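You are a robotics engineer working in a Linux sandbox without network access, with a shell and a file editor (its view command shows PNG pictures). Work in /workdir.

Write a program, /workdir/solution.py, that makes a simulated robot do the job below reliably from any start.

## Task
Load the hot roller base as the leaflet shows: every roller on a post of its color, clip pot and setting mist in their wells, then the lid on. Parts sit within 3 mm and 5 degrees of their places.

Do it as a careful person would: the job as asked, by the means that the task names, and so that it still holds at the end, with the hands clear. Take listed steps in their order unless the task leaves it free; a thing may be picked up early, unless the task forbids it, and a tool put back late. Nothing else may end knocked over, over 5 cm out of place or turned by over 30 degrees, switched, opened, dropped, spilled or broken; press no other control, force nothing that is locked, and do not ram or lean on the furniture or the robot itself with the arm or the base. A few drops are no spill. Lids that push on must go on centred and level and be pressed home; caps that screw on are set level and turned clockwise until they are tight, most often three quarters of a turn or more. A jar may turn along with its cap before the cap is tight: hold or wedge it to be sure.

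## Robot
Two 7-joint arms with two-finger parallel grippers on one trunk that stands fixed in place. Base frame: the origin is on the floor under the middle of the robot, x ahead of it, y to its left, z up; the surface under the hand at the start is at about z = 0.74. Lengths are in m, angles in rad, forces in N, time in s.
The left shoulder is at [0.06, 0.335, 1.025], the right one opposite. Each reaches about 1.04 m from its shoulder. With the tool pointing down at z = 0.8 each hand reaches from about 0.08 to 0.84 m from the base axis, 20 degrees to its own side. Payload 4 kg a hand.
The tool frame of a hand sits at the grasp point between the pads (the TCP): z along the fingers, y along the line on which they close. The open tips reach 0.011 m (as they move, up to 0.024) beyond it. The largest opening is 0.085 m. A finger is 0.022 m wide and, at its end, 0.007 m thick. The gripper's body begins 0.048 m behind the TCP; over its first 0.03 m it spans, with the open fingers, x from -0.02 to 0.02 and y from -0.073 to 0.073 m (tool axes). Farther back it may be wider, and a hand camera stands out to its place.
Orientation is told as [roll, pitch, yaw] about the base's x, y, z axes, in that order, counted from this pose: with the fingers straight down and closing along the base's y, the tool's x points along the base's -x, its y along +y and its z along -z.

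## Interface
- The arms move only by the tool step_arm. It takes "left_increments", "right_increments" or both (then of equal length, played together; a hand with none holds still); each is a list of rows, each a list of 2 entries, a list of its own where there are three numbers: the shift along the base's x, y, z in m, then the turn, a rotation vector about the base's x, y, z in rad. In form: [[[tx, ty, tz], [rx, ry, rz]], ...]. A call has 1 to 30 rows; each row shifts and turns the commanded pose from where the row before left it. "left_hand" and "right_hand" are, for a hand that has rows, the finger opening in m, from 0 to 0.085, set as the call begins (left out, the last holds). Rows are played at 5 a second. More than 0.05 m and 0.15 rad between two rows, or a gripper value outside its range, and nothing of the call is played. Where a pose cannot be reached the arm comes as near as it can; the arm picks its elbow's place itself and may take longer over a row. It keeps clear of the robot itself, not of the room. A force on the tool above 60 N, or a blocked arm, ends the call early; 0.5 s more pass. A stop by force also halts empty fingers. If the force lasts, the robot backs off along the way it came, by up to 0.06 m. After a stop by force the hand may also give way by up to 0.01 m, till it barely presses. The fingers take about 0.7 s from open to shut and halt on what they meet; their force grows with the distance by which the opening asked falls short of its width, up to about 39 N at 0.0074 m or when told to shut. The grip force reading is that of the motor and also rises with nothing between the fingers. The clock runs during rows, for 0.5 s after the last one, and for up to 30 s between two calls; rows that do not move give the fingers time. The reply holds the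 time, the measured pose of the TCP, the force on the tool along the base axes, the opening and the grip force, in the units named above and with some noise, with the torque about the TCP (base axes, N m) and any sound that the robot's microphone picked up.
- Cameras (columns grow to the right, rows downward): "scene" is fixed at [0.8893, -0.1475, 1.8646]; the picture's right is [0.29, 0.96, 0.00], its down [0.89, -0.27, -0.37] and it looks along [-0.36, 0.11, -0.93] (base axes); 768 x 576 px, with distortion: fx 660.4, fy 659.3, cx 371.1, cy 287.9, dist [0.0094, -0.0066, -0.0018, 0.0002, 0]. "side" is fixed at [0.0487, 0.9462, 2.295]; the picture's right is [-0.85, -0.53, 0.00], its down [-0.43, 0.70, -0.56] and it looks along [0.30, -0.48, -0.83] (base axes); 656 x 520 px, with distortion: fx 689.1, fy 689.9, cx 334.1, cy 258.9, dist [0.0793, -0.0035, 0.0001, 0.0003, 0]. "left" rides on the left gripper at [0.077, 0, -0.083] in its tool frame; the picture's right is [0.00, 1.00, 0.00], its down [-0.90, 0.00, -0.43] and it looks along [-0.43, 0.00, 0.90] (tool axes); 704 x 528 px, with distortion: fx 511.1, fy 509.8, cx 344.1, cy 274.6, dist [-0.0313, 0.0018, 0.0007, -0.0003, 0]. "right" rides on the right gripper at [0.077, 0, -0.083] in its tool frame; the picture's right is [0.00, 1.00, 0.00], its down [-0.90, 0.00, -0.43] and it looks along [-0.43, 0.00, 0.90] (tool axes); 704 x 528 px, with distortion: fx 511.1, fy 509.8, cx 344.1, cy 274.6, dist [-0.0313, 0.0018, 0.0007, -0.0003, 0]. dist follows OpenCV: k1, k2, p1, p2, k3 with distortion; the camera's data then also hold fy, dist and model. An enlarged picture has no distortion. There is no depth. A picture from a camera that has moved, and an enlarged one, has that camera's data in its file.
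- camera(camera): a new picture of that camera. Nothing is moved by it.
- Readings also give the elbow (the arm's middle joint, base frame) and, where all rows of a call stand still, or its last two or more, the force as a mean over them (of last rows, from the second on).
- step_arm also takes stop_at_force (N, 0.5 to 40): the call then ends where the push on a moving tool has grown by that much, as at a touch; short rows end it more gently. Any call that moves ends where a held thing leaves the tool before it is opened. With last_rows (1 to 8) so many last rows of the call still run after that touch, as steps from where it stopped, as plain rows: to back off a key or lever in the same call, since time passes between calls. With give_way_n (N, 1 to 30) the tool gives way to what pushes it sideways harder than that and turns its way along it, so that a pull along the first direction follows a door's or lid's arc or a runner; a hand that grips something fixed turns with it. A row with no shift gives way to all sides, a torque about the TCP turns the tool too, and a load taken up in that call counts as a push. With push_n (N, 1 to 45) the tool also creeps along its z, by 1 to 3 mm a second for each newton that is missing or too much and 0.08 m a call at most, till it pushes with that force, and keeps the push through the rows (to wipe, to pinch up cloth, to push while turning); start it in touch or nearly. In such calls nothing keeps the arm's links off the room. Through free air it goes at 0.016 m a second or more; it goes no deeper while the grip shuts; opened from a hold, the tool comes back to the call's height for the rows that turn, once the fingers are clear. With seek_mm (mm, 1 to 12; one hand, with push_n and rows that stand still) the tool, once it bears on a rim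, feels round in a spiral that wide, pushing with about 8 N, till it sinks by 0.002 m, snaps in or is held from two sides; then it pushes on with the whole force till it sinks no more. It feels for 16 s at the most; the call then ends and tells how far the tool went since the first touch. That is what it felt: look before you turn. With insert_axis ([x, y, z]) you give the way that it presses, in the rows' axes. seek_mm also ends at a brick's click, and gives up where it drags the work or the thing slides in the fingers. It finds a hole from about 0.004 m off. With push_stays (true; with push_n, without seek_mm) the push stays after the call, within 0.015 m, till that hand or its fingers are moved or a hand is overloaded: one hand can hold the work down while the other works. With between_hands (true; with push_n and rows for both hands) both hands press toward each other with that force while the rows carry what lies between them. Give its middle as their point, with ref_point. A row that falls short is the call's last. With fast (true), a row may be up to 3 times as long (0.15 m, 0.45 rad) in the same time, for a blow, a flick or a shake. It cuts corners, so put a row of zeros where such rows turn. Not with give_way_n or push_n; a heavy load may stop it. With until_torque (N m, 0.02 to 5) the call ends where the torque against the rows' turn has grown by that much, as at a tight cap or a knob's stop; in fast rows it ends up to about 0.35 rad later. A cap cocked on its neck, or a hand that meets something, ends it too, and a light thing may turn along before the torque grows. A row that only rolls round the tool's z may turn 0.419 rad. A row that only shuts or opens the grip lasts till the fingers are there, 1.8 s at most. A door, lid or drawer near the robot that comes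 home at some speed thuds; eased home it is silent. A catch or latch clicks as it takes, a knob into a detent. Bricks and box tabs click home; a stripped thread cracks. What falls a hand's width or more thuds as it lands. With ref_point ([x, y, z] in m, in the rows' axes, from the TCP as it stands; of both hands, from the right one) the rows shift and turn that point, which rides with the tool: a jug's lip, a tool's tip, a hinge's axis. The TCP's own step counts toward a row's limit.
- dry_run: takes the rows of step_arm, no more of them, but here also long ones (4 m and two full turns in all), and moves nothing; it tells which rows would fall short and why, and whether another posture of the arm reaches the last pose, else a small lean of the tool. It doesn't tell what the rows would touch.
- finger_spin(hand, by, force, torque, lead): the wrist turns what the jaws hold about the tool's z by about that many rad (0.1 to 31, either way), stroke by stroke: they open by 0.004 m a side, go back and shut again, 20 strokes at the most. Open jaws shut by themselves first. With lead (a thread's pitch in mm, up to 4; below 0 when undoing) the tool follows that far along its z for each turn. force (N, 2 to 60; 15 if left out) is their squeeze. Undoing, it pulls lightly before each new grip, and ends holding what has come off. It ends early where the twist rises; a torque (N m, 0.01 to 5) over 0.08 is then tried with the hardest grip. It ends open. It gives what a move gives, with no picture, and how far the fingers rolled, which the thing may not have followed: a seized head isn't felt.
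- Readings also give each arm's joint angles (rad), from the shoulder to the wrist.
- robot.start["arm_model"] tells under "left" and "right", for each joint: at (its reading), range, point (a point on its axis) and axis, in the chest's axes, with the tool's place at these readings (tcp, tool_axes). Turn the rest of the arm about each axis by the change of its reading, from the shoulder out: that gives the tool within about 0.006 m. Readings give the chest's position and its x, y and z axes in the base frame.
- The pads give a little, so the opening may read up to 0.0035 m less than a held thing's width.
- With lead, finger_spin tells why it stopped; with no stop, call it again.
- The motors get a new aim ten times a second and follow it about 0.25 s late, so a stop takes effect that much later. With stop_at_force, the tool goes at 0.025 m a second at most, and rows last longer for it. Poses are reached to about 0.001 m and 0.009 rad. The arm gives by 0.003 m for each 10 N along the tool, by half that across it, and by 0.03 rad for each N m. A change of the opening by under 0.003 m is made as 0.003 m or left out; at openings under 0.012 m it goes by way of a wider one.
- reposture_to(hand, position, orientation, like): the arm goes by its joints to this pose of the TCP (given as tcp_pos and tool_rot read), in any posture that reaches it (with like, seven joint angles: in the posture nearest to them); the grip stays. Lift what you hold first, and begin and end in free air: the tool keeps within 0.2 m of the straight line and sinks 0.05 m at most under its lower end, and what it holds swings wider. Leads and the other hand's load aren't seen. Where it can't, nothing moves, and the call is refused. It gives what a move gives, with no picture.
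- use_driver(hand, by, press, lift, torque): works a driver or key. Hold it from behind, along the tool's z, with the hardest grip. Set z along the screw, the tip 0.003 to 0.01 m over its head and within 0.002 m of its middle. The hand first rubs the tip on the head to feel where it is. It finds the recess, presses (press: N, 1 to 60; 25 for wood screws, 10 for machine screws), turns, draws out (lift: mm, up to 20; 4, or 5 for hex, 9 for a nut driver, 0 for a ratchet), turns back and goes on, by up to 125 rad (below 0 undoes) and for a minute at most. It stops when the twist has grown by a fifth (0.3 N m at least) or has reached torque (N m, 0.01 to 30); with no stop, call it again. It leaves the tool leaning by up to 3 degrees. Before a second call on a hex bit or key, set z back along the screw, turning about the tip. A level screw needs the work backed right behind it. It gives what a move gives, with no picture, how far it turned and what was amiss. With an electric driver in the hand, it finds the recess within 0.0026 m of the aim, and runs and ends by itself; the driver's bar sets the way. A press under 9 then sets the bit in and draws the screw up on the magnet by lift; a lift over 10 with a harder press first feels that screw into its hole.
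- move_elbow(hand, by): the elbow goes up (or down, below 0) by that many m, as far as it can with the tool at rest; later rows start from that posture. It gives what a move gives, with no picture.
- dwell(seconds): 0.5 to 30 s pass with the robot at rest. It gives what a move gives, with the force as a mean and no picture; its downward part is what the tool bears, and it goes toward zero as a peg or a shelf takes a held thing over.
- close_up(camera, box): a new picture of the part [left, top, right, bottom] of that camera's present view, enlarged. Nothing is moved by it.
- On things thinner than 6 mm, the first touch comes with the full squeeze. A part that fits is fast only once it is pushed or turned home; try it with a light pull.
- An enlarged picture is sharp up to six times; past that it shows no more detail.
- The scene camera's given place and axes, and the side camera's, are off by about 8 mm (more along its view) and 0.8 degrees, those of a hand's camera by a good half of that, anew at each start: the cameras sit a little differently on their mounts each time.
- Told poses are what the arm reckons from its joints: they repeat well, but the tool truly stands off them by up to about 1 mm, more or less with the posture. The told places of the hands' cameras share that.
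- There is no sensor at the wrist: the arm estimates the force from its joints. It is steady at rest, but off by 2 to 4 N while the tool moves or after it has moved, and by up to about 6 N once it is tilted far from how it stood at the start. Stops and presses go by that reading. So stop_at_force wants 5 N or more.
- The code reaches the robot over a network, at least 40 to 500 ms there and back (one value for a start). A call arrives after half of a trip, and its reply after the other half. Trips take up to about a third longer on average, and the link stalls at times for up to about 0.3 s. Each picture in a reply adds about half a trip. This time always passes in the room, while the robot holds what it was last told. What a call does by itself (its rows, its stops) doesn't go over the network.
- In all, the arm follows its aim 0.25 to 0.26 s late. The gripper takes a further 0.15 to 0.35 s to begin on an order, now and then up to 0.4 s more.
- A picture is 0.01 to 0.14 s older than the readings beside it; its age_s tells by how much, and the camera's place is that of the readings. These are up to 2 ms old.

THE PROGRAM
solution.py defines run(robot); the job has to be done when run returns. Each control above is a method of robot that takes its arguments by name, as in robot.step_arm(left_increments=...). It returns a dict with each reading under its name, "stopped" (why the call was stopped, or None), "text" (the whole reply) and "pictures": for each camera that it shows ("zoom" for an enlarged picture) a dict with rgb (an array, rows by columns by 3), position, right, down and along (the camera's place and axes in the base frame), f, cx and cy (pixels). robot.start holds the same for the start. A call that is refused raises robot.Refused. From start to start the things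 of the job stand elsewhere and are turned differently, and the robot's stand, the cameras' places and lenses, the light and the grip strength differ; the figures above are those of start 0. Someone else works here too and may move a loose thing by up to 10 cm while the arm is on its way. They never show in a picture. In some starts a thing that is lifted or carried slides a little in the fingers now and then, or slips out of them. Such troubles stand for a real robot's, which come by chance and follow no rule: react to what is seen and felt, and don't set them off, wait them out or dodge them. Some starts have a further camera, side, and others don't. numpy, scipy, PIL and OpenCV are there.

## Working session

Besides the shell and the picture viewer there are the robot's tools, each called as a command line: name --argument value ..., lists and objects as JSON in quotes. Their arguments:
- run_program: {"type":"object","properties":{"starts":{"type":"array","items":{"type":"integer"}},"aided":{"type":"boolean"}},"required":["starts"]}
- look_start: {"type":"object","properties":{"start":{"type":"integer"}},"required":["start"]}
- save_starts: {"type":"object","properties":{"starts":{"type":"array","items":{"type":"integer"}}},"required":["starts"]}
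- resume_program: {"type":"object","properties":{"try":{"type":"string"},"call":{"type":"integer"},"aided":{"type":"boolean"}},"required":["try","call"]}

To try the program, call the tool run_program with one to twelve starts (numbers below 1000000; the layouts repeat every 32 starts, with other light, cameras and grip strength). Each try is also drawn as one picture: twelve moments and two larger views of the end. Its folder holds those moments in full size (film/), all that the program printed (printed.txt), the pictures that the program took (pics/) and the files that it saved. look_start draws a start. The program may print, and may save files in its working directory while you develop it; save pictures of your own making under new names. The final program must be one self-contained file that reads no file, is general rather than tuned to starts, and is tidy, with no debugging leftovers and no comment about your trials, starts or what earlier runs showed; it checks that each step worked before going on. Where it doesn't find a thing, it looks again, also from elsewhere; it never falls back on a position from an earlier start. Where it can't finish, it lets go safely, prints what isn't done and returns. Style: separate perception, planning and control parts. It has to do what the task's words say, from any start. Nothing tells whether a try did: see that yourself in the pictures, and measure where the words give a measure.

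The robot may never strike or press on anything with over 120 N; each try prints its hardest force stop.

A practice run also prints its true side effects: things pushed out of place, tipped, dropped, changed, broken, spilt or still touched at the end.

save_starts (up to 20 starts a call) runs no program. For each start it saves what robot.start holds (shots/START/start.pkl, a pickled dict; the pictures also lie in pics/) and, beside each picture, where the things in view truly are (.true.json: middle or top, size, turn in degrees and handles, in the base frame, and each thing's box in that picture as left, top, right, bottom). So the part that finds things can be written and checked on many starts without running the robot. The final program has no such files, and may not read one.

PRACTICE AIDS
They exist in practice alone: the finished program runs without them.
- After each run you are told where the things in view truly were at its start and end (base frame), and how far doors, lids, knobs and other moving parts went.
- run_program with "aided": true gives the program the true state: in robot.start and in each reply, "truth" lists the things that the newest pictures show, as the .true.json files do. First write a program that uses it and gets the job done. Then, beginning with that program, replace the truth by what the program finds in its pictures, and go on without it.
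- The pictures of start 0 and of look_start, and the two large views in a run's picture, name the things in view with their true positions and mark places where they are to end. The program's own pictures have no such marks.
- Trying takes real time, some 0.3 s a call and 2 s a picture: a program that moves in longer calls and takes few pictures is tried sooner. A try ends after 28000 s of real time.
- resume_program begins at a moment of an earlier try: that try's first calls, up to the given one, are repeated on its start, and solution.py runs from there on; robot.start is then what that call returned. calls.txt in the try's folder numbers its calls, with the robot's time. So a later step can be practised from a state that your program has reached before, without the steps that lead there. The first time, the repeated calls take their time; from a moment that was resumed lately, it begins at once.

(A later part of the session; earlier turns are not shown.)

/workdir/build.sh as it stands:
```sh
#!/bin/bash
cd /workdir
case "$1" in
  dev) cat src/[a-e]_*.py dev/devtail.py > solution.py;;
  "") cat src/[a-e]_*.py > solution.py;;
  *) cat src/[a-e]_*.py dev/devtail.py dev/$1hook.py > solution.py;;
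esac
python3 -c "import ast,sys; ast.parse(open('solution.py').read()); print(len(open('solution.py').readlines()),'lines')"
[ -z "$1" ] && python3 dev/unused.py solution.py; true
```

```bash
cd /workdir; sed -n 1,565p src/b_perception.py
```

```text
# ======================================================================================
# Perception
# ======================================================================================

# colour: ranges of (middle hue, half width in degrees, least and most saturation)
HUES = {"purple": [(275, 30, 0.22, 1.0)],
        "pink": [(339, 27, 0.05, 0.70), (294, 20, 0.09, 0.33)],
        "teal": [(177, 27, 0.22, 1.0)],
        "blue": [(224, 20, 0.38, 1.0)],
        "yellow": [(52, 12, 0.45, 1.0), (36, 7, 0.76, 1.0)],
        "red": [(4, 10, 0.70, 1.0)]}
# colour: weights of red, green and blue in a measure that falls at the colour's edge
CONTRASTS = {"purple": (0, -1, 1), "pink": (0.5, -1, 0.5), "teal": (-1, 1, 0), "blue": (-1, 0, 1),
             "yellow": (0, 1, -1), "dark": (-0.6, -0.4, 0), "tint": (-1.4, -1, 0)}


def has_colour(rgb, colour):
    """Which of these colour values count as the named colour."""
    if colour == "tint":
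        return np.ones(rgb.shape[:-1], bool)
    hsv = cv2.cvtColor(np.ascontiguousarray(rgb, np.float32).reshape(-1, 1, 3), cv2.COLOR_RGB2HSV)
    hue, saturation, value = np.moveaxis(hsv.reshape(rgb.shape), -1, 0)
    if colour == "white":
        # Warm or cold light tints white along the line from orange to sky blue.
        most = np.where(np.abs(wrap(hue - 35, 0, 180)) < 25, 0.3, 0.2)
        return (saturation * value < most * value + 4) & (value > 14)
    if colour == "dark":
        return (saturation * value < 26) & (value < 190)
    return (saturation * value > 9) & np.any(
        [(np.abs(wrap(hue - middle, 0, 360)) < spread) & (saturation >= least) & (saturation <= most)
         for middle, spread, least, most in HUES[colour]], 0)


def contrast(rgb, colour):
    return rgb.min(-1) if colour == "white" else rgb @ np.float32(CONTRASTS[colour])


def disc(radius):
    return cv2.getStructuringElement(cv2.MORPH_ELLIPSE, (2 * int(round(radius)) + 1,) * 2)


def white_balance(pictures):
    """Gains that take part of the tint out of the greys in these pictures; the light differs from place to place."""
    pixels = np.concatenate([cv2.blur(picture["rgb"], (5, 5))[::4, ::4].reshape(-1, 3) for picture in pictures])
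    pixels = pixels[(pixels.max(1) < 248) & (pixels.max(1) > 45)].astype(np.float32)
    gains = np.ones(3, np.float32)
    for limit in (0.22, 0.14, 0.10):
        balanced = pixels * gains
        grey = pixels[np.ptp(balanced, axis=1) < limit * balanced.max(1)]
        if len(grey) > 200:
            gains = (grey.mean() / grey.mean(0)).astype(np.float32)
    return gains ** 0.6


class Lens:
    """Where a picture was taken from, corrected by the camera's mount, and how it projects."""

    def __init__(self, picture, mount):
        told = Rotation.from_matrix(np.array([picture[name] for name in ("right", "down", "along")]).T)
        self.pose = Pose(picture["position"], told.as_matrix()) @ Pose(mount[:3], turn(mount[3:]))
        self.focal = np.array([picture["f"], picture.get("fy", picture["f"])])
        self.centre = np.array([picture["cx"], picture["cy"]])
        self.distortion = np.array(picture.get("dist", np.zeros(5)), float)

    def project(self, points):
        local = self.pose.local(points)
        flat = np.clip(local[..., :2] / np.maximum(local[..., 2:], 0.004), -2.5, 2.5)
        x, y = flat[..., 0], flat[..., 1]
        k1, k2, p1, p2, k3 = self.distortion
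        r2 = np.minimum(x * x + y * y, 1.2)
        gain = 1 + r2 * (k1 + r2 * (k2 + r2 * k3))
        bent = np.stack([x * gain + 2 * p1 * x * y + p2 * (r2 + 2 * x * x),
                         y * gain + 2 * p2 * x * y + p1 * (r2 + 2 * y * y)], -1)
        return bent * self.focal + self.centre

    def rays(self, pixels):
        flat = (np.asarray(pixels, float).reshape(-1, 1, 2) - self.centre) / self.focal
        flat = cv2.undistortPoints(flat, np.eye(3), self.distortion).reshape(-1, 2)
        return unit(np.c_[flat, np.ones(len(flat))] @ self.pose.R.T)

    def slide_to(self, points, z):
        """The points at height z that lie on the same lines of sight."""
        way = np.asarray(points) - self.pose.p
        return self.pose.p + way * (z - self.pose.p[2]) / np.minimum(way[..., 2:], -1e-3)

    def scale(self, points):
        """Pixels to the metre at these points."""
        return self.focal[0] / np.maximum(self.pose.local(points)[..., 2], 0.02)


class View(Lens):
    """A picture of a hand camera, with the part of it that the hand does not hide."""

    def __init__(self, picture, mount, gains, opening):
        super().__init__(picture, mount)
        self.picture = picture
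        self.tool = Lens(picture, np.zeros(6)).pose @ CAMERA_IN_TOOL.inverse()
        raw = cv2.GaussianBlur(picture["rgb"].astype(np.float32), (0, 0), 0.8)
        clipped = np.clip((raw.min(-1, keepdims=True) - 215) / 35, 0, 1)
        self.rgb = raw * (gains + (1 - gains) * clipped)
        self.free = np.zeros(raw.shape[:2], np.uint8)
        self.free[2:-2, 2:-2] = 1
        slabs = finger_slabs(opening)
        for side in (1, -1):
            for pair in zip(slabs, slabs[1:]):
                self.fill(self.free, self.tool.apply([[sign * x, side * y, z] for x, inner, outer, z in pair
                                                      for sign in (1, -1) for y in (inner, outer)]), 0)
        self._masks = {}

    def fill(self, image, points, value):
        """Paint the outline of a convex body."""
        hull = cv2.convexHull(self.project(points).astype(np.float32))
        cv2.fillConvexPoly(image, np.round(hull * 8).astype(np.int32), value, shift=3)

    def hide(self, points):
        """Leave a convex body, such as a held part, out of what is looked at."""
        self.fill(self.free, points, 0)

    def mask(self, colour):
        if colour not in self._masks:
            self._masks[colour] = has_colour(self.rgb, colour)
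        return self._masks[colour]

    def sample(self, pixels):
        """Colours at these pixels, and whether the pixels are in free view."""
        grid = np.asarray(pixels, np.float32)
        grid = grid if grid.ndim == 3 else grid[None]
        rgb = cv2.remap(self.rgb, grid, None, cv2.INTER_LINEAR)
        free = cv2.remap(self.free, grid, None, cv2.INTER_NEAREST) > 0
        return rgb.reshape(*np.shape(pixels)[:-1], 3), free.reshape(np.shape(pixels)[:-1])

    def shows(self, points):
        return self.sample(self.project(np.reshape(points, (-1, 3))))[1]

    def from_above(self, z, step):
        """The picture laid onto a level plane: points, their colours, and which are in view."""
        rows, columns = self.free.shape
        corners = self.rays([[0, 0], [columns, 0], [0, rows], [columns, rows]])
        reach = np.clip(self.slide_to(self.pose.p + corners, z) - self.pose.p, -0.45, 0.45) + self.pose.p
        x, y = np.meshgrid(*(np.arange(reach[:, i].min(), reach[:, i].max() + 8 * step, step) for i in (0, 1)))
        points = np.stack([x, y, np.full_like(x, z)], -1)
        return (points, *self.sample(self.project(points)))


# ---- fitting outlines to edges --------------------------------------------------------

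@dataclass
class Edge:
    """Points on a body's outline, in its frame, with the colour that lies inside."""
    points: np.ndarray
    outward: np.ndarray
    colour: str
    along: np.ndarray = None
    shaded: bool = False    # where it faces away from the eye, it may be darker than what lies behind it

    def __post_init__(self):
        if self.along is None:
            self.along = np.cross(UP, self.outward)

    def only(self, keep):
        return replace(self, points=self.points[keep], outward=self.outward[keep], along=self.along[keep])

    def inside_out(self):
        return Edge(self.points, -self.outward, self.colour)

    def faces(self, eye):
        return np.sum((eye - self.points) * self.outward, 1) > 0

    def wall(self, eye, height):
        """The outline of a wall that reaches down from here: its foot where it faces the eye."""
        return replace(self, points=self.points - np.outer(self.faces(eye), UP * height))


def circle(centre, radius, colour, count=48):
    return Edge(centre + radius * spokes(count), spokes(count), colour)


def rectangle(half, z, colour, corner, spacing):
    points, outward = [], []
    for across, along in ((0, 1), (1, 0)):
        length = half[along] - corner
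        for side in (1, -1):
            for offset in np.linspace(-length, length, max(4, int(2 * length / spacing))):
                points.append(np.eye(3)[across] * side * half[across] + np.eye(3)[along] * offset + UP * z)
                outward.append(np.eye(3)[across] * side)
    return Edge(np.array(points), np.array(outward), colour)


def behind_columns(eye, points, columns):
    """Which points are hidden from the eye by upright columns (x, y, top, radius)."""
    if columns is None or len(columns) == 0:
        return np.zeros(len(points), bool)
    way = (eye - points)[:, None, :]
    to_column = columns[None, :, :2] - points[:, None, :2]
    rise = (columns[None, :, 2] - points[:, None, 2]) / np.maximum(way[..., 2], 1e-3)
    nearest = np.sum(to_column * way[..., :2], -1) / np.maximum(np.sum(way[..., :2] ** 2, -1), 1e-9)
    share = np.clip(nearest, 0, np.maximum(rise, 0))
    distance = np.linalg.norm(to_column - share[..., None] * way[..., :2], axis=-1)
    return np.any((distance < columns[:, 3] + 0.0005) & (rise > 0.004), 1)


def find_edge(view, pose, edge, reach):
    """Look across an outline for its edge.

    Returns, for the points in free view: the points, the outline's normals in the picture,
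    the pixels of the edge, and whether an edge was found there.
    """
    world = pose.apply(edge.points)
    pixels = view.project(world)
    along = unit(view.project(world + 1e-4 * edge.along @ pose.R.T) - pixels)
    normals = np.c_[along[:, 1], -along[:, 0]]
    outward = view.project(world + 1e-4 * edge.outward @ pose.R.T) - pixels
    normals *= np.where(np.sum(normals * outward, 1) < 0, -1, 1)[:, None]
    margin = 3
    span = max(2, int(np.ceil(reach * np.median(view.scale(world))))) + margin
    offsets = np.arange(-span, span + 1)
    rgb, free = view.sample(pixels[:, None] + offsets[:, None] * normals[:, None])
    level = contrast(rgb, edge.colour)
    fall = -cv2.sepFilter2D(level, -1, np.float32([-1, -2, 0, 2, 1]) / 8, np.float32([1]))
    inner = np.arange(margin, len(offsets) - margin)
    inside, outside = inner - margin, inner + margin
    drop = level[:, inside] - level[:, outside]
    if edge.shaded:
        # A rise counts as well, where there is no fall.
        away = ~edge.faces(pose.local(view.pose.p))
        fall[away], drop[away] = np.maximum(fall[away], -0.03 * fall[away]), np.abs(drop[away])
    valid = (has_colour(rgb[:, inside], edge.colour) & free[:, inside] & free[:, outside]
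             & (drop > np.minimum(7, 2 + 0.12 * rgb.max(-1)[:, inside]))
             & (fall[:, inner] >= fall[:, inner - 1]) & (fall[:, inner] > fall[:, inner + 1]))
    merit = np.where(valid, fall[:, inner] / (1 + 0.5 * (offsets[inner] / span) ** 2), 0)
    best, row = inner[merit.argmax(1)], np.arange(len(world))
    before, peak, after = (fall[row, best + i] for i in (-1, 0, 1))
    shift = offsets[best] + np.clip(0.5 * (before - after) / np.minimum(before - 2 * peak + after, -1e-6), -1, 1)
    seen = free[:, span - margin] & free[:, span + margin]
    return edge.points[seen], normals[seen], (pixels + shift[:, None] * normals)[seen], (merit.max(1) > 0)[seen]


@dataclass
class Fit:
    pose: Pose
    hits: np.ndarray    # for each part of the outline, the points that lie on an edge
    seen: np.ndarray    # and the points that are in view
    spread: np.ndarray  # how uncertain the three shifts and three turns are

    def support(self, parts=slice(None)):
        return np.sum(self.hits[parts]) / max(np.sum(self.seen[parts]), 12)


def fit_outline(views, outline, guess, freedom, reaches, axes=np.eye(3), columns=None):
    """Move a body until its outline lies on the edges in the views.

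    outline(eye) lists its edges as seen from a point in its frame. freedom tells how far it
    may be from the guess: three shifts along the given axes and three turns about them.
    """
    freedom = np.asarray(freedom, float)
    state, information = np.zeros(6), np.eye(6)

    def pose_at(x):
        step = x * freedom
        return Pose(guess.p + axes @ step[:3], turn(axes @ step[3:]) @ guess.R)

    def errors(x):
        pose = pose_at(x)
        return np.concatenate([np.zeros(0)] + [np.sum((view.project(pose.apply(points)) - pixels) * normals, 1)
                                               for view, _, points, normals, pixels in found])

    for reach in reaches:
        pose, found, seen = pose_at(state), [], 0
        for view in views:
            edges = outline(pose.local(view.pose.p))
            counts = np.zeros(len(edges))
            for index, edge in enumerate(edges):
                edge = edge.only(~behind_columns(view.pose.p, pose.apply(edge.points), columns))
                if len(edge.points):
                    points, normals, pixels, good = find_edge(view, pose, edge, reach)
                    counts[index] = len(good)
                    found.append((view, index, points[good], normals[good], pixels[good]))
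            seen = seen + counts
        coarse = max(0.8, 0.5 * reach * views[0].scale(pose.p))
        for tolerance in np.geomspace(coarse, max(0.6, coarse / 4), 4):
            error = errors(state)
            slopes = np.array([errors(state + 1e-3 * axis) - error for axis in np.eye(6)]).T * 1e3
            weight = 1 / (1 + (error / tolerance) ** 2) / tolerance ** 2
            information = slopes.T @ (slopes * weight[:, None]) + np.eye(6)
            state = state - np.linalg.solve(information, slopes.T @ (weight * error) + state)
    parts = np.concatenate([np.zeros(0, int)] + [np.full(len(item[2]), item[1]) for item in found])
    near = np.abs(errors(state)) < max(1.3, 0.00045 * views[0].scale(guess.p))
    hits = np.bincount(parts[near], minlength=len(seen))
    return Fit(pose_at(state), hits, seen, np.sqrt(np.diag(np.linalg.inv(information))) * freedom)


FIXED = 1e-6


# ---- the base -------------------------------------------------------------------------

def base_outline(filled):
    deck = rectangle(DECK_HALF, 0.0, "dark", 0.012, 0.004)

    def outline(eye):
        edges = [deck.wall(eye, DECK_STEP)]
        for slot in SLOTS:
            if slot in filled:
                continue
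            if slot.kind.post:
                edges.append(circle(slot.mouth, slot.kind.radius + RING_MARGIN, slot.kind.colour, 32))
            else:
                rim = circle(slot.mouth, slot.kind.radius + WELL_MARGIN, "white")
                edges.append(rim.only(rim.faces(eye)))
        return edges
    return outline


def track_base(view, scene, guess, shift, free_tilt=False):
    """Fit the base near a guess that may be off by about shift."""
    tilt = 0.02 if free_tilt else FIXED
    freedom = [shift, shift, shift if free_tilt else FIXED, tilt, tilt, shift / 0.15]
    reaches = [r for r in (0.012, 0.007, 0.004) if r < 2.1 * shift] + [0.0025, 0.0012]
    columns = np.vstack([Scene(guess, filled=scene.filled).base_columns(), scene.loose_columns()])
    return fit_outline([view], base_outline(scene.filled), guess, freedom, reaches, columns=columns)


def base_has_moved(view, scene):
    """Whether a view shows that the base no longer stands where it stood."""
    fit = track_base(view, scene, scene.base, 0.002)
    return fit.seen.sum() > 60 and fit.support() < 0.25


def find_base(view, scene, free_tilt=False):
    """Search a whole view for the pattern of coloured rings on the dark deck."""
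    step = 0.004
    points, rgb, free = view.from_above(scene.table + DECK_HEIGHT, step / 2)
    points = points[::2, ::2]

    def share(colour, size):
        blurred = cv2.blur((has_colour(rgb, colour) & free).astype(np.float32), (size, size))
        return np.ascontiguousarray(blurred[::2, ::2])

    shares = {kind.colour: share(kind.colour, 15) for kind in (LARGE, MEDIUM, SMALL)}
    shares["dark"] = 0.3 * share("dark", 5)
    probes = [(slot.mouth, slot.kind.colour) for slot in SLOTS if slot.kind.post]
    probes += [(np.array([x, y, 0]), "dark") for x in (-0.14, 0.085, 0.14) for y in (-0.072, 0.0, 0.072)]
    padded = {colour: np.pad(image, 45) for colour, image in shares.items()}
    rows, columns = points.shape[:2]
    guesses = []
    for yaw in np.arange(0, 2 * np.pi, deg(3)):
        score, rotation = 0, turn(UP * yaw)
        for place, colour in probes:
            dx, dy = np.round((rotation @ place)[:2] / step).astype(int) + 45
            score = score + padded[colour][dy:dy + rows, dx:dx + columns]
        best = np.unravel_index(score.argmax(), score.shape)
        guesses.append((score[best], Pose.level(points[best], yaw)))
    score, guess = max(guesses, key=lambda item: item[0])
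    if score < 2.5:
        return None
    fits = [track_base(view, scene, guess @ Pose([x, 0, 0]), 0.006, free_tilt) for x in (0, -0.056, 0.056)]
    best = max(fits, key=lambda fit: fit.hits.sum() * fit.support())
    best = track_base(view, scene, best.pose, 0.003, free_tilt)
    return best if best.support() > 0.55 and best.support(0) > 0.35 and best.hits.sum() > 60 else None


def solve_mount(views, bases):
    """The camera's true mount and the base's pose, from the base as each view shows it.

    Returns the mount as a shift and a turn in the camera's axes, the base, and the worst
    view's remaining error in pixels.
    """
    marks = np.array([slot.mouth for slot in SLOTS])
    sightings = []
    for view, base in zip(views, bases):
        points = base.apply(marks)
        shown = view.shows(points)
        sightings.append((view.picture, marks[shown], view.project(points[shown])))

    def errors(x):
        base = Pose.level(x[6:9], x[9])
        return [(Lens(picture, x[:6]).project(base.apply(points)) - pixels).ravel()
                for picture, points, pixels in sightings]

    def residuals(x):
        return np.concatenate([0.5 * error for error in errors(x)] + [x[:3] / 0.006, x[3:6] / 0.01])

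    x = least_squares(residuals, np.r_[np.zeros(6), bases[0].p, bases[0].yaw], x_scale=1e-3).x
    return x[:6], Pose.level(x[6:9], x[9]), max(np.sqrt(np.mean(error ** 2)) for error in errors(x))


# ---- rollers, pot and mist ------------------------------------------------------------

def part_hull(kind, pose, margin=0.0):
    return pose.apply(column(kind.radius + margin, -kind.height - margin, margin))


def top_outline(kind, mark):
    """The white dot or cap, and the far side of a roller's top."""
    def outline(eye):
        if kind.cap:
            rim = circle(-UP * CAP_ROUNDING, mark - CAP_ROUNDING, "white", 64)
            slope = np.maximum(np.sum((rim.points - eye) * rim.outward, 1), 0) / max(eye[2], 0.01)
            points = rim.points + CAP_ROUNDING * unit(rim.outward + np.outer(slope, UP))
            return [replace(rim, points=points, shaded=True).wall(eye, kind.cap - CAP_ROUNDING)]
        edges = [circle(np.zeros(3), mark, "white")]
        if mark < kind.radius:
            rim = circle(np.zeros(3), kind.radius, kind.colour)
            edges.append(rim.only(~rim.faces(eye)))
        return edges
    return outline


def whole_outline(kind):
    """The top of a part that is seen from above it, and its foot or both edges of its white label."""
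    start, end, radius, colour = (kind.bands[1:-1] or kind.sections)[-1]
    upper, lower = (circle(-UP * depth, radius, colour, 96) for depth in (start, end))

    def outline(eye):
        edges = top_outline(kind, kind.mark)(eye) + [lower.only(lower.faces(eye))]
        return edges + ([upper.only(upper.faces(eye)).inside_out()] if colour == "white" else [])
    return outline


def paint(view, kind, pose):
    """Where each colour of a part would be in the picture."""
    image = np.zeros(view.free.shape, np.uint8)
    eye = pose.local(view.pose.p)
    colours = ["white", kind.colour]
    for start, end, radius, colour in sorted(kind.sections, key=lambda s: -abs(eye[2] + (s[0] + s[1]) / 2)):
        view.fill(image, pose.apply(column(radius, -end, -start)), 1 + colours.index(colour))
    if eye[2] > 0 and not kind.cap:
        view.fill(image, pose.apply(kind.mark * spokes(24)), 1)
    return {colour: image == 1 + index for index, colour in enumerate(colours)}


def colour_match(view, kind, pose):
    """The share of a part's own colour that is where it should be; None if little of it shows."""
    area = cv2.erode((paint(view, kind, pose)[kind.colour] & (view.free > 0)).astype(np.uint8), np.ones((3, 3)))
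    least = (0.5 * kind.radius * view.scale(pose.p)) ** 2
    return view.mask(kind.colour)[area > 0].mean() if area.sum() > least else None


def fit_tops(view, kind, top, shift):
    """Fit the white dot or cap of an upright part near a guess. Yields its radius and the fit."""
    freedom = [shift, shift, 0.002, FIXED, FIXED, FIXED]
    reaches = [min(2 * shift, 0.8 * kind.mark), 0.002, 0.001]
    # Glare can bleach a pink top until it is white from rim to rim.
    for mark in (kind.mark, kind.radius) if kind is MEDIUM else (kind.mark,):
        yield mark, fit_outline([view], top_outline(kind, mark), Pose(top), freedom, reaches)


def track_top(view, kind, top, shift):
    """The top of an upright part near a guess, at the guess's height; None if it isn't there."""
    for mark, fit in fit_tops(view, kind, top, shift):
        if fit.support(0) > 0.6 and fit.hits[0] > 24 and abs(fit.pose.p[2] - top[2]) < 0.01:
            match = colour_match(view, kind, fit.pose)
            # Nothing else is like the pot's wide cap, and its side may lie in deep shade.
            if kind is POT and (match is None or fit.support(0) > 0.85):
                match = 1.0
            if match is not None and match > (0.3 if mark > kind.mark or kind.cap else 0.5):
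                return view.slide_to(fit.pose.p, top[2])
    return None


def white_discs(rgb, free, radius, framed):
    """How far a white disc of this many pixels stands out, at the middle of each such disc; 0 elsewhere.

    A framed disc has to stand out on every side, any other on average.
    """
    half = int(radius + 7)
    y, x = np.mgrid[-half:half + 1, -half:half + 1]
    distance = np.hypot(x, y)
    inside = (distance < radius - 1) & (distance > 0.5 * radius - 1)
    outside = (distance > radius + 1) & (distance < radius + 5)
    sides = [outside & (way > 0) for way in (x, -x, y, -y)] if framed else [outside]

    def mean(image, area):
        return cv2.filter2D(np.float32(image), -1, np.float32(area / area.sum()))

    whiteness = rgb.min(-1)
    lead = mean(whiteness, inside) - np.max([mean(whiteness, side) for side in sides], 0)
    is_white = mean(has_colour(rgb, "white") & free, inside) > 0.6
    return lead * (is_white & (lead == cv2.dilate(lead, np.ones((half, half)))))


def find_standing(view, level):
    """All upright parts in a view that stand at about this level, as (kind, top)."""
    step, plane = 0.001, level + LARGE.height
    points, rgb, free = view.from_above(plane, step)
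    found = []
    for kind, mark in [(kind, kind.mark) for kind in KINDS] + [(MEDIUM, MEDIUM.radius)]:
        radius = mark / step * (view.pose.p[2] - plane) / max(view.pose.p[2] - level - kind.height, 0.02)
        is_dot = not kind.cap and mark < kind.radius
        lead = white_discs(rgb, free, radius, is_dot)
        near = cv2.blur(np.float32(has_colour(rgb, kind.colour) & free), (4 * int(radius + 7),) * 2)
        peaks = (lead > (5 if is_dot else 30)) & ((near > 0.01) | (kind is POT))
        for index in np.argsort(-(np.minimum(lead, 40) * (near + 0.02))[peaks])[:12]:
            guess = view.slide_to(points[peaks][index], level + kind.height)
            if any(np.linalg.norm((guess - top)[:2]) < 0.015 for _, top in found):
                continue
            top = track_top(view, kind, guess, 0.003)
            if top is not None:
                found.append((kind, top))
    return found


def note_things(scene, view):
    """Bring the scene's loose parts in line with a view. Returns those that it shows."""
    columns = scene.base_columns()
    shown = []
    for kind, top in find_standing(view, scene.table + TRAY_FLOOR / 2):
        if scene.on_base(top, 0.5 * kind.radius) or behind_columns(view.pose.p, top[None], columns)[0]:
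            continue
        seen = Thing(kind, Pose(top), np.linalg.norm(top - view.pose.p))
        known = [thing for thing in scene.loose(kind) if np.linalg.norm(thing.middle - seen.middle) < kind.radius]
        if not known:
            scene.things.append(seen)
        elif seen.distance < known[0].distance + 0.02 or np.linalg.norm(known[0].pose.p - top) > 0.005:
            known[0].pose, known[0].distance = seen.pose, seen.distance
        shown.append(known[0] if known else seen)
    for thing in [thing for thing in scene.things if thing not in shown + scene.strays()]:
        kind, top = thing.kind, thing.pose.p
        if not view.shows(top + 0.7 * kind.radius * spokes(8)).all():
            continue
        top = track_top(view, kind, top, 0.003)
        if top is not None:
            thing.pose = Pose(top)
            shown.append(thing)
        elif (colour_match(view, kind, thing.pose) or 0) < 0.35:
            scene.things.remove(thing)
    return shown


def slot_is_filled(view, base, slot):
    """Whether a part sits in the slot; None if the view doesn't tell."""
    kind, seat = slot.kind, base.apply(slot.seat)
    if not view.shows(seat + 0.7 * kind.mark * spokes(8)).all():
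        return None
    best = max((fit for _, fit in fit_tops(view, kind, seat, 0.002)), key=lambda fit: fit.support(0))
    if best.support(0) > 0.8 and np.linalg.norm(view.slide_to(best.pose.p, seat[2]) - seat) < 0.003:
        return True
    return False if best.support(0) < 0.55 else None


def fit_in_fingers(view, outline, guess, swing, reaches):
    """Fit a part that can slide along the pads and swing between them."""
    return fit_outline([view], outline, guess, [0.004, 0.001, 0.004, deg(0.4), swing, FIXED], reaches, view.tool.R)


def track_held_top(view, kind, expected):
    """Fit the top of a part between the fingers. Only a roller's dot tells a swing, and only a clear one."""
    outline = top_outline(kind, kind.mark)
    best = fit_in_fingers(view, outline, expected, deg(5), [0.003, 0.0015, 0.0006])
    if best.support(0) < 0.6:
        for slide in (-0.005, 0.0, 0.006, 0.013):
            for swing in deg([0, -15, 15]):
                rotation = turn(view.tool.R[:, 1] * swing)
                top = view.tool.p + rotation @ (expected.p - view.tool.p - expected.axis * slide)
                fit = fit_in_fingers(view, outline, Pose(top, rotation @ expected.R), deg(8),
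                                     [0.005, 0.003, 0.0015, 0.0006])
                best = max(best, fit, key=lambda item: item.hits.sum())
    if kind.cap or best.pose.axis @ expected.axis > np.cos(deg(4)):
        fit = fit_in_fingers(view, outline, Pose(best.pose.p, expected.R), FIXED, [0.0015, 0.0006])
        return fit if fit.support(0) > 0.5 else best
    return best
```

```bash
cd /workdir; cat dev/devtail.py; cat dev/lg.sh dev/ev.sh; cat dev/ed.py
```

```text
# ---- development logging ----
import functools, time, traceback, sys
_LOG = []
_state = dict(n=0, t=0.0, truth={})
def _log(*a):
    _LOG.append(f"[{_state['n']:3d} {_state['t']:6.1f}] " + ' '.join(str(x) for x in a))
def _f(v, k=1000, d=1): return '(' + ' '.join(f'{x*k:.{d}f}' for x in np.ravel(v)) + ')'
class _Spy:
    def __init__(s, r):
        s.r = r; s.start = r.start; s.Refused = r.Refused; s._truth(r.start)
    def _truth(s, r):
        T = r.get('truth') or []
        _state['now'] = T
        for t in T:
            old = _state['truth'].setdefault(t['name'], [])
            key = (*t['centre'], t['tilt'])
            if not any(np.abs(np.array(key[:3]) - o[:3]).max() < 0.0025 and abs(key[3] - o[3]) < 3 for o in old):
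                old.append(np.array(key))
                if _state['n']: _log('    TRUTH', t['name'], t['centre'], 'yaw', t['yaw'], 'tilt', t['tilt'])
    def __getattr__(s, name):
        def call(**k):
            try: r = getattr(s.r, name)(**k)
            except s.r.Refused as e:
                _log('REFUSED', name, str(e)[:200]); raise
            _state['n'] += 1; _state['t'] = r.get('time_s', _state['t'])
            if name == 'step_arm':
                side = 'left' if 'left_increments' in k else 'right'
                extra = [l for l in r['text'].split('\n') if not l.startswith(('left_', 'right_', 'chest', 'time', 'truth')) and 'allow a turn' not in l and l.strip()]
                aim = _state.setdefault(side, np.array(s.start[side + '_tcp_pos'])) + np.sum([x[0] for x in k[side + '_increments']], 0)
                e = np.array(r[side + '_tcp_pos']) - aim
                _state[side] = np.array(r[side + '_tcp_pos']) if r['stopped'] or extra else aim
                _log(side[0], 'e', _f(e), len(k[side + '_increments']), 'F' if 'stop_at_force' in k else '', _f(r[side + '_tcp_pos']), 'f', _f(r[side + '_force'], 1), 'gap', r[side + '_finger_gap'], 'j', _f(r[side + '_joint angles'],1), r['stopped'] or '', ' '.join(extra)[:150])
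            else:
                if name == 'reposture_to':
                    _state[k['hand']] = np.array(r[k['hand'] + '_tcp_pos'])
                    _log(name, k['hand'], _f(r[k['hand'] + '_tcp_pos']), 'j', _f(r[k['hand'] + '_joint angles'], 1), r['stopped'] or '')
                else: _log(name, *k.values()); s._truth(r)
            return r
        return call
def _wrap(name, show, owner=None):
    f = getattr(owner, name) if owner else globals()[name]
    @functools.wraps(f)
    def g(*a, **k):
        r = f(*a, **k)
        try: _log('  ', name, show(r, *a, **k))
        except ZeroDivisionError: pass
        except Exception as e: _log('  ', name, 'logerr', repr(e))
        return r
    setattr(owner, name, g) if owner else globals().__setitem__(name, g)
def _fit(f): return 'None' if f is None else f"{_f(f.pose.p)} yaw {np.degrees(f.pose.yaw):.2f} ax {_f(f.pose.axis[:2],57.3)} hits {int(f.hits.sum())}/{int(f.seen.sum())} first {int(f.hits[0])}/{int(f.seen[0])}"
for _n in ('find_base', 'find_lid', 'track_lid'): _wrap(_n, lambda r, *a, **k: _fit(r))
_wrap('track_held', lambda r, v, k, e: f"{k.name} {_fit(r)} d {_f((r.pose.p-e.p)@v.tool.R)}")
_wrap('track_held_lid', lambda r, v, e: f"{_fit(r)} {r.hits} {r.seen} d {_f((r.pose.p-e.p)@e.R)} sp {_f(r.spread,1000,2)}")
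_wrap('track_held_top', lambda r, v, k, e: f"{k.name} {_fit(r)} d {_f((r.pose.p-e.p)@v.tool.R)}")
_wrap('base_has_moved', lambda r, v, s: f"{r} {_fit(track_base(v, s, s.base, 0.002))}")
_wrap('has_slid', lambda r, *a: r)
_wrap('slot_is_filled', lambda r, v, b, s: f"{SLOTS.index(s)} {r}" if r is not (s in _state['job'].scene.filled) or sys._getframe(2).f_code.co_name=='insert' else 1/0)
_init = Job.__init__
def _new_init(s, r): _state['job'] = s; _init(s, r)
Job.__init__ = _new_init
_wrap('white_balance', lambda r, p: _f(r,1,3))
_wrap('solve_mount', lambda r, v, b: f"n {len(v)} {_f(r[0])} base {_f(r[1].p)} {np.degrees(r[1].yaw):.2f} err {r[2]:.2f}")
_wrap('note_things', lambda r, s, v: f"shown {len(r)} known " + ''.join(str(len(s.loose(k))) for k in KINDS))
_wrap('lid_is_home', lambda r, b, l, w: f"{r} {_f(((b @ LID_ON_BASE).inverse() @ l).p)} yaw {np.degrees(wrap(l.yaw-b.yaw,0,np.pi)):.2f} lean {np.degrees(l.lean):.2f}")
_wrap('locate_lid', lambda r, *a: 'None' if r is None else _fit(r) + f' centre {_f(r.pose.apply(-UP*0.054))} tilt {np.degrees(r.pose.lean):.0f}')
_wrap('follow_base', lambda r, j, v: f"{r} {_f(j.scene.base.p)} {np.degrees(j.scene.base.yaw):.2f}", Job)
_wrap('choose', lambda r, j, s, *a: f"slot {SLOTS.index(s)} {r[0].side} {r[1].kind.name} {_f(r[1].pose.p)} angles {_f(tool_angles(r[2].tool.R),57.3,0)} clear {r[2].clearance*1000:.1f}", Job)
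_wrap('find_patches', lambda r, v, s, k: f"{k.colour} {' '.join(_f(p,1000,0) for p in r)}" if r else 1/0)
_wrap('locate_part', lambda r, v, s, k, p: f"{k.name} near {_f(p,1000,0)} -> " + ('None' if r is None else f"mid {_f(r.middle)} ax {_f(r.pose.axis,1,2)}"))
_wrap('shares', lambda r, *a: _f(r,1,2), Silhouettes)
_wrap('dot_contrast', lambda r, *a: f'{r:.2f}')
_wrap('follow_fallen', lambda r, *a: 'None' if r is None else _f(r))
_wrap('find_on_deck', lambda r, *a: ' '.join(t.kind.name + _f(t.pose.p) for t in r) if r else 1/0)
_wrap('choose_spots', lambda r, re, s, k, b: f'{len(r)} of {len(b)}')
_wrap('plan_rescue', lambda r, re, s, t, *a: 'None' if r is None else f"{_f(r.tool.p)} angles {_f(re.angles(r.tool),57.3,0)} w {r.width*1000:.0f} clear {r.clearance*1000:.1f} stand {57.3*standing_tilt(r.tool.inverse()@t.pose):.0f}")
_wrap('plan_set_down', lambda r, re, s, l, *a: 'None' if r is None else f"{_f(r.tool.p)} angles {_f(re.angles(r.tool),57.3,0)} clear {r.clearance*1000:.1f} ax {_f((r.tool@l.hold).axis,1,2)}")
_locate = locate_part
def locate_part(views, scene, kind, place):
    import json
    pose = lambda p: None if p is None else [p.p.tolist(), p.R.tolist()]
    with open('locate.txt', 'a') as f:
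        f.write(json.dumps(dict(n=_state['n'], kind=kind.name, place=place.tolist(), base=pose(scene.base), lid=pose(scene.lid), back=float(scene.back),
                                filled=[SLOTS.index(s) for s in scene.filled], things=[(t.kind.name, pose(t.pose)) for t in scene.things],
                                eyes=[v.pose.p.tolist() for v in views])) + '\n')
    return _locate(views, scene, kind, place)
_print = print
def print(*a):
    if sys.exc_info()[0] in SETBACKS[1:] + (np.linalg.LinAlgError,): _log(traceback.format_exc())
    _log('PRINT', *a); _print(f"[{_state['n']} {_state['t']:.0f}s]", *a)
_run = run
def run(robot):
    t0 = time.process_time()
    try: _run(_Spy(robot))
    except Exception:
        _log(traceback.format_exc()); _print(traceback.format_exc()[-700:])
    _print(f"calls {_state['n']} sim {_state['t']:.0f} cpu {time.process_time()-t0:.0f}")
    open('log.txt', 'w').write('\n'.join(_LOG) + '\n')
_put_lid_on = Job.put_lid_on
def _saving_put_lid_on(job):
    if 'saved' not in _state:
        _state['saved'] = True
        import json
        pose = lambda p: None if p is None else [p.p.tolist(), p.R.tolist()]
        json.dump(dict(n=_state['n'], arm=job.arm.side, mounts=[a.mount.tolist() for a in job.arms], gains=[a.gains.tolist() for a in job.arms],
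                       base=pose(job.scene.base), lid=pose(job.scene.lid), back=float(job.scene.back)), open('state.json', 'w'))
    _put_lid_on(job)
Job.put_lid_on = _saving_put_lid_on
#!/bin/bash
# lg.sh run from to [width]
awk -v a=$2 -v b=$3 '{n=substr($0,2,index($0,"]")-2); split(n,x," "); if (x[1]+0>=a && x[1]+0<=b) print}' /workdir/runs/$1/log.txt | sed -E 's/ e \([^)]*\)//; s/ j \([^)]*\)//; s/ +/ /g; s/stopped in row ([0-9]+) \((left|right) hand\): the force.*/STOP\1/' | cut -c1-${4:-150}
#!/bin/bash
# ev.sh run from to : recovery events only
dev/lg.sh $1 $2 $3 ${4:-135} | grep -E "PRINT|DROP|TRUTH|locate_part|shares|dot_con|plan_rescue|plan_set_down|choose_spots|follow_fallen|on_deck|REFUSED|Error|short|find_patches" | sed -E 's/^\[ ?([0-9]+) [0-9.]+\]/\1/; s/ hot roller| roller//; s/TRUTH/T/'

def sub(path, old, new):
    path='/workdir/'+path
    s=open(path).read(); assert s.count(old)==1,(path,old[:60],s.count(old)); open(path,'w').write(s.replace(old,new))
def between(path, start, end, new):
    path='/workdir/'+path
    s=open(path).read(); assert s.count(start)==1,(path,start,s.count(start)); i=s.index(start); j=s.index(end,i) if end else len(s); open(path,'w').write(s[:i]+new+s[j:])
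A,B,C,D,E='src/a_model.py','src/b_perception.py','src/c_planning.py','src/d_control.py','src/e_job.py'
```

```bash
cd /workdir; cat src/d_control.py; sed -n '/^def upright_tool/,/^def plan_fetch/p' src/c_planning.py; sed -n '/^def plan_fetch/,/^def /p' src/c_planning.py
```

```text
# ======================================================================================
# Control
# ======================================================================================

TOOL_AT_ZERO = np.diag([-1.0, 1.0, -1.0])
SHOULDER_ON_CHEST = {"left": [0.06, 0.335, 0.0], "right": [0.06, -0.335, 0.0]}
STILL_ROW = [[0.0, 0.0, 0.0], [0.0, 0.0, 0.0]]
ROWS_PER_CALL = 30
SQUEEZE = 0.007
ARM_GIVE = 0.0003


class Setback(Exception):
    """A step went wrong in a way that another try may mend."""


class OutOfReach(Setback):
    """The arm came to rest short of a pose."""


class Stuck(Exception):
    """The job cannot go on."""


class Arm:
    """One arm with its gripper and its camera."""

    def __init__(self, robot, side):
        self.robot, self.side = robot, side
        chest = Pose(robot.start["chest position"], np.array(robot.start["chest axes"]).T)
        self.reach = Reach(chest.apply(SHOULDER_ON_CHEST[side]))
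        self.mount, self.gains = np.zeros(6), np.ones(3, np.float32)
        self.trim = Pose([0, 0, 0])     # from the tool as read to the tool as the pictures place it
        self.gripped = None             # width of what the fingers hold
        self._read(robot.start)

    def _read(self, reply):
        def reading(name):
            return np.array(reply[f"{self.side}_{name}"], float)

        axes = Rotation.from_euler("xyz", reading("tool_rot")).as_matrix() @ TOOL_AT_ZERO
        self.as_read = Pose(reading("tcp_pos"), axes)
        self.pose = self.as_read @ self.trim
        self.force, self.gap = reading("force"), float(reading("finger_gap"))
        self.joints = reading("joint angles")

    @property
    def wound_up(self):
        """Whether the arm has wandered so far from its best posture that a joint may come to its end."""
        return (abs(self.joints[2]) > 1.5
                or self.reach.is_plain(self.pose) and (abs(self.joints[4]) > 2.2 or abs(self.joints[6]) > 2.8))

    def _play(self, poses, rest=1, opening=None, force=None):
        """Go through poses a row apart and rest. Returns why the robot stopped early, if it did."""
        rows = [[(b.p - a.p).tolist(), Rotation.from_matrix(b.R @ a.R.T).as_rotvec().tolist()]
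                for a, b in zip([self.pose] + poses, poses)] + [STILL_ROW] * rest
        options = {} if force is None else {"stop_at_force": force}
        if opening is not None:
            options[f"{self.side}_hand"] = float(np.clip(opening, 0, FULL_OPENING))
        for first in range(0, len(rows), ROWS_PER_CALL):
            try:
                reply = self.robot.step_arm(**{f"{self.side}_increments": rows[first:first + ROWS_PER_CALL]}, **options)
            except self.robot.Refused as refusal:
                raise Setback(f"a move was refused: {refusal}") from None
            self._read(reply)
            self._check_grip(reply["stopped"] or "")
            if reply["stopped"]:
                return reply["stopped"]
        return None

    def _check_grip(self, stopped):
        if self.gripped is not None and ("left the tool" in stopped or self.gap < self.gripped - 0.0045):
            self.gripped = None
            raise Setback("it slipped out of the fingers")

    def _check_arrival(self, goal, stopped):
        if stopped:
            raise Setback(f"the {self.side} arm was stopped: {stopped}")
        if np.linalg.norm(self.pose.p - goal.p) > 0.012 or self.pose.angle_to(goal) > 0.08:
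            raise OutOfReach(f"the {self.side} arm fell short of a pose")

    def move(self, goal, opening=None, step=ROW_SHIFT):
        """Go straight to a pose through free air."""
        self._check_arrival(goal, self._play(self.reach.path(self.pose, goal, step), opening=opening))

    def swing_to(self, goal):
        """Go by the joints to a pose high in free air, if need be by way of a plain one. The elbow ends up."""
        middle = (self.pose.p + goal.p) / 2
        plain = self.reach.nearest(Pose(middle, tool_axes(self.reach.bearing(middle), PLUMB_TILT)))
        if not (self._reposture(goal) or self._reposture(plain) and self._reposture(goal)):
            self.move(goal)

    def _reposture(self, goal):
        """Returns whether the robot found a way."""
        try:
            reply = self.robot.reposture_to(
                hand=self.side, position=goal.p.tolist(), like=self.reach.posture(goal).tolist(),
                orientation=Rotation.from_matrix(goal.R @ TOOL_AT_ZERO).as_euler("xyz").tolist())
        except self.robot.Refused:
            return False
        self._read(reply)
        self._check_grip(reply["stopped"] or "")
        self._check_arrival(goal, reply["stopped"])
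        return True

    def settle(self, goal, shift=0.0005, angle=0.007):
        """Go to a pose and trim what is left of the error."""
        for _ in range(3):
            self.move(goal, step=0.02)
            if np.linalg.norm(self.pose.p - goal.p) < shift and self.pose.angle_to(goal) < angle:
                return

    def rise(self, height, step=ROW_SHIFT):
        if self.pose.p[2] < height - 0.003:
            self.move(self.reach.nearest(self.pose.at_height(height), 0.01), step=step)

    def travel(self, goal, height, opening=None):
        """Go up to this height, across, and down to the goal."""
        self.rise(height)
        above = self.reach.nearest(goal.at_height(max(height, goal.p[2])), 0.01)
        self.move(above, opening)
        if np.linalg.norm(above.p - goal.p) > 0.001:
            self.move(goal, step=0.025)

    def feel_to(self, goal, force):
        """Go slowly toward a pose until something pushes back. Returns whether it did."""
        touched = self._play(self.reach.path(self.pose, goal, 0.005), rest=0, force=force) is not None
        if not touched:
            self._check_arrival(goal, None)
        return touched

    def ease_off(self):
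        """Take the push off what the hand has been pressed onto."""
        self._play([self.pose.shifted(UP * (0.0008 + ARM_GIVE * np.clip(self.force[2], 0, 15)))])

    def grip(self, width):
        """Shut the fingers on a thing of this width."""
        self._play([], rest=5, opening=width - SQUEEZE)
        if not -0.004 < self.gap - width < 0.003:
            self.release(width + ROOM_TO_TAKE)
            raise Setback("the fingers did not close on it")
        self.gripped = width

    def release(self, opening):
        self.gripped = None
        for _ in range(3):
            self._play([], rest=4, opening=opening)
            if self.gap > min(opening, FULL_OPENING) - 0.003:
                return

    def look(self):
        view = self.view_of(self.robot.camera(camera=self.side)["pictures"][self.side])
        self.trim, self.pose = self.as_read.inverse() @ view.tool, view.tool
        return view

    def view_of(self, picture):
        return View(picture, self.mount, self.gains, self.gap)
def upright_tool(hold, top, heading):
    """The tool pose that stands a held part upright with its top at this point."""
    axes = tool_axes(heading, standing_tilt(hold), -np.arcsin(hold.axis[1]))
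    return Pose(top - axes @ hold.p, axes)


def carrying_height(table, kind):
    """Where the top of a carried part has to be for its foot to pass over everything."""
    return table + TALLEST + HEADROOM + kind.height


def plan_upright(reach, obstacles, kind, hold, top, room, avoid):
    """The best heading at which to take or leave an upright part; None if none is in reach.

    Headings like those of the tool poses to avoid count for less.
    """
    points = hand_points(2 * kind.radius + room)
    lift = carrying_height(obstacles.table, kind) - top[2]
    avoid = [tool_angles(tool.R)[0] for tool in avoid if np.linalg.norm((tool.p - top)[:2]) < 0.025]
    plans = []
    for heading in reach.headings(top):
        tool = upright_tool(hold, top, heading)
        if reach.allows(tool, lift):
            clearance = obstacles.clearance(tool.apply(points))
            tried = sum(abs(wrap(heading - other)) < deg(30) for other in avoid)
            worth = min(clearance, min(clearance, AMPLE_CLEARANCE) * 0.6 ** tried)
            plans.append(Plan(tool, clearance, worth - 0.0012 * abs(heading - reach.bearing(top))))
    return max(plans, key=lambda plan: plan.merit, default=None)


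def plan_fetch(reach, scene, thing, slot, avoid=()):
def plan_fetch(reach, scene, thing, slot, avoid=()):
    """How to take an upright part so that it can also be put into the slot."""
    kind, seat, plans = thing.kind, scene.base.apply(slot.seat), []
    around_thing, around_slot = Obstacles(scene, thing), Obstacles(scene, slot)
    for tilt in deg([25, 18, 32, 10, 38, 2, 44]):
        hold = usual_hold(kind, tilt)
        take = plan_upright(reach, around_thing, kind, hold, thing.pose.p, ROOM_TO_TAKE, avoid)
        leave = take and plan_upright(reach, around_slot, kind, hold, seat, ROOM_TO_LEAVE, avoid)
        if leave:
            plans.append(Plan(take.tool, min(take.clearance, leave.clearance),
                              min(take.merit, leave.merit) - 0.005 * abs(tilt - PLUMB_TILT)))
            if plans[-1].clearance > 0.7 * AMPLE_CLEARANCE and not avoid:
                break
    return max(plans, key=lambda plan: plan.merit, default=None)


# ---- standing a fallen part up again --------------------------------------------------

def can_tilt(tilt):
```

```bash
cd /workdir; ./build.sh dev
```

```text
2518 lines
```

run_program --starts '[223,230]' --aided true

```text
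start 223: the program ran to its end; ended at 890 s after 493 calls; force stops 0; side effects: none; picture: runs/031_start223/film.png
truly, at the start (base frame, m): hot roller base middle [0.578, 0.067, 0.787], turned 130.0 degrees; large hot roller middle [0.448, 0.363, 0.771], turned 118.0 degrees; large hot roller middle [0.527, 0.494, 0.775], turned -90.0 degrees; large hot roller middle [0.708, 0.39, 0.775], turned 78.0 degrees; large hot roller middle [0.443, 0.548, 0.771], turned -13.0 degrees; medium hot roller middle [0.647, 0.494, 0.775], turned -90.0 degrees; medium hot roller middle [0.432, 0.438, 0.771], turned 41.0 degrees; medium hot roller middle [0.575, 0.554, 0.775], turned 144.0 degrees; medium hot roller middle [0.588, 0.436, 0.775], turned 68.0 degrees; small hot roller middle [0.527, 0.436, 0.775], turned -90.0 degrees; small hot roller middle [0.647, 0.552, 0.775], turned -90.0 degrees; small hot roller middle [0.513, 0.54, 0.775], turned -101.0 degrees; small hot roller middle [0.591, 0.314, 0.771], turned -86.0 degrees; clip pot middle [0.731, 0.519, 0.768], turned 24.0 degrees; setting mist middle [0.678, 0.313, 0.776], turned 128.0 degrees; roller set lid middle [0.614, -0.274, 0.794], turned -3.0 degrees
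truly, at the end (base frame, m): hot roller base middle [0.578, 0.067, 0.787], turned 130.0 degrees; large hot roller middle [0.536, 0.031, 0.817], turned 42.0 degrees; large hot roller middle [0.5, 0.074, 0.817], turned -71.0 degrees; large hot roller middle [0.572, -0.012, 0.817], turned 48.0 degrees; large hot roller middle [0.607, -0.055, 0.817], turned -82.0 degrees; medium hot roller middle [0.65, -0.02, 0.817], turned -87.0 degrees; medium hot roller middle [0.578, 0.066, 0.817], turned -17.0 degrees; medium hot roller middle [0.614, 0.023, 0.817], turned 122.0 degrees; medium hot roller middle [0.542, 0.109, 0.817], turned 53.0 degrees; small hot roller middle [0.62, 0.101, 0.817], turned -101.0 degrees; small hot roller middle [0.692, 0.015, 0.817], turned -108.0 degrees; small hot roller middle [0.656, 0.058, 0.817], turned -129.0 degrees; small hot roller middle [0.584, 0.145, 0.817], turned -83.0 degrees; clip pot middle [0.478, 0.131, 0.798], turned -54.0 degrees; setting mist middle [0.533, 0.175, 0.81], turned 112.0 degrees; roller set lid middle [0.578, 0.067, 0.828], turned -50.0 degrees
[385 670s] the clip pot: it does not go in; trying again
[493 890s] The base is loaded and the lid is on.
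calls 493 sim 890 cpu 39

start 230: the program ran to its end; ended at 630 s after 450 calls; force stops 0; side effects: none; picture: runs/031_start230/film.png
truly, at the start (base frame, m): hot roller base middle [0.689, -0.057, 0.787], turned 76.0 degrees; large hot roller middle [0.687, 0.286, 0.775], turned -90.0 degrees; large hot roller middle [0.52, 0.368, 0.771], turned 66.0 degrees; large hot roller middle [0.739, 0.163, 0.771], turned -79.0 degrees; large hot roller middle [0.546, 0.285, 0.771], turned 118.0 degrees; medium hot roller middle [0.747, 0.344, 0.775], turned -90.0 degrees; medium hot roller middle [0.627, 0.228, 0.775], turned -90.0 degrees; medium hot roller middle [0.522, 0.208, 0.771], turned 39.0 degrees; medium hot roller middle [0.625, 0.383, 0.775], turned -117.0 degrees; small hot roller middle [0.642, 0.329, 0.775], turned 5.0 degrees; small hot roller middle [0.829, 0.163, 0.771], turned 8.0 degrees; small hot roller middle [0.679, 0.373, 0.775], turned -25.0 degrees; small hot roller middle [0.74, 0.256, 0.775], turned -81.0 degrees; clip pot middle [0.75, 0.411, 0.768], turned -54.0 degrees; setting mist middle [0.832, 0.303, 0.78], turned 36.0 degrees; roller set lid middle [0.644, -0.356, 0.794], turned 3.0 degrees
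truly, at the end (base frame, m): hot roller base middle [0.689, -0.057, 0.787], turned 76.0 degrees; large hot roller middle [0.65, 0.011, 0.817], turned -114.0 degrees; large hot roller middle [0.609, -0.153, 0.817], turned -5.0 degrees; large hot roller middle [0.636, -0.043, 0.817], turned -129.0 degrees; large hot roller middle [0.622, -0.098, 0.817], turned 62.0 degrees; medium hot roller middle [0.662, -0.166, 0.817], turned -100.0 degrees; medium hot roller middle [0.703, -0.002, 0.817], turned -102.0 degrees; medium hot roller middle [0.676, -0.112, 0.817], turned -1.0 degrees; medium hot roller middle [0.69, -0.057, 0.817], turned -152.0 degrees; small hot roller middle [0.729, -0.124, 0.817], turned -13.0 degrees; small hot roller middle [0.715, -0.178, 0.817], turned 4.0 degrees; small hot roller middle [0.743, -0.069, 0.817], turned -33.0 degrees; small hot roller middle [0.756, -0.016, 0.817], turned -101.0 degrees; clip pot middle [0.684, 0.062, 0.798], turned -113.0 degrees; setting mist middle [0.752, 0.045, 0.81], turned -31.0 degrees; roller set lid middle [0.689, -0.057, 0.828], turned 76.0 degrees
[342 466s] the clip pot: it slipped out of the fingers; trying again
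[450 630s] The base is loaded and the lid is on.
calls 450 sim 630 cpu 30
```

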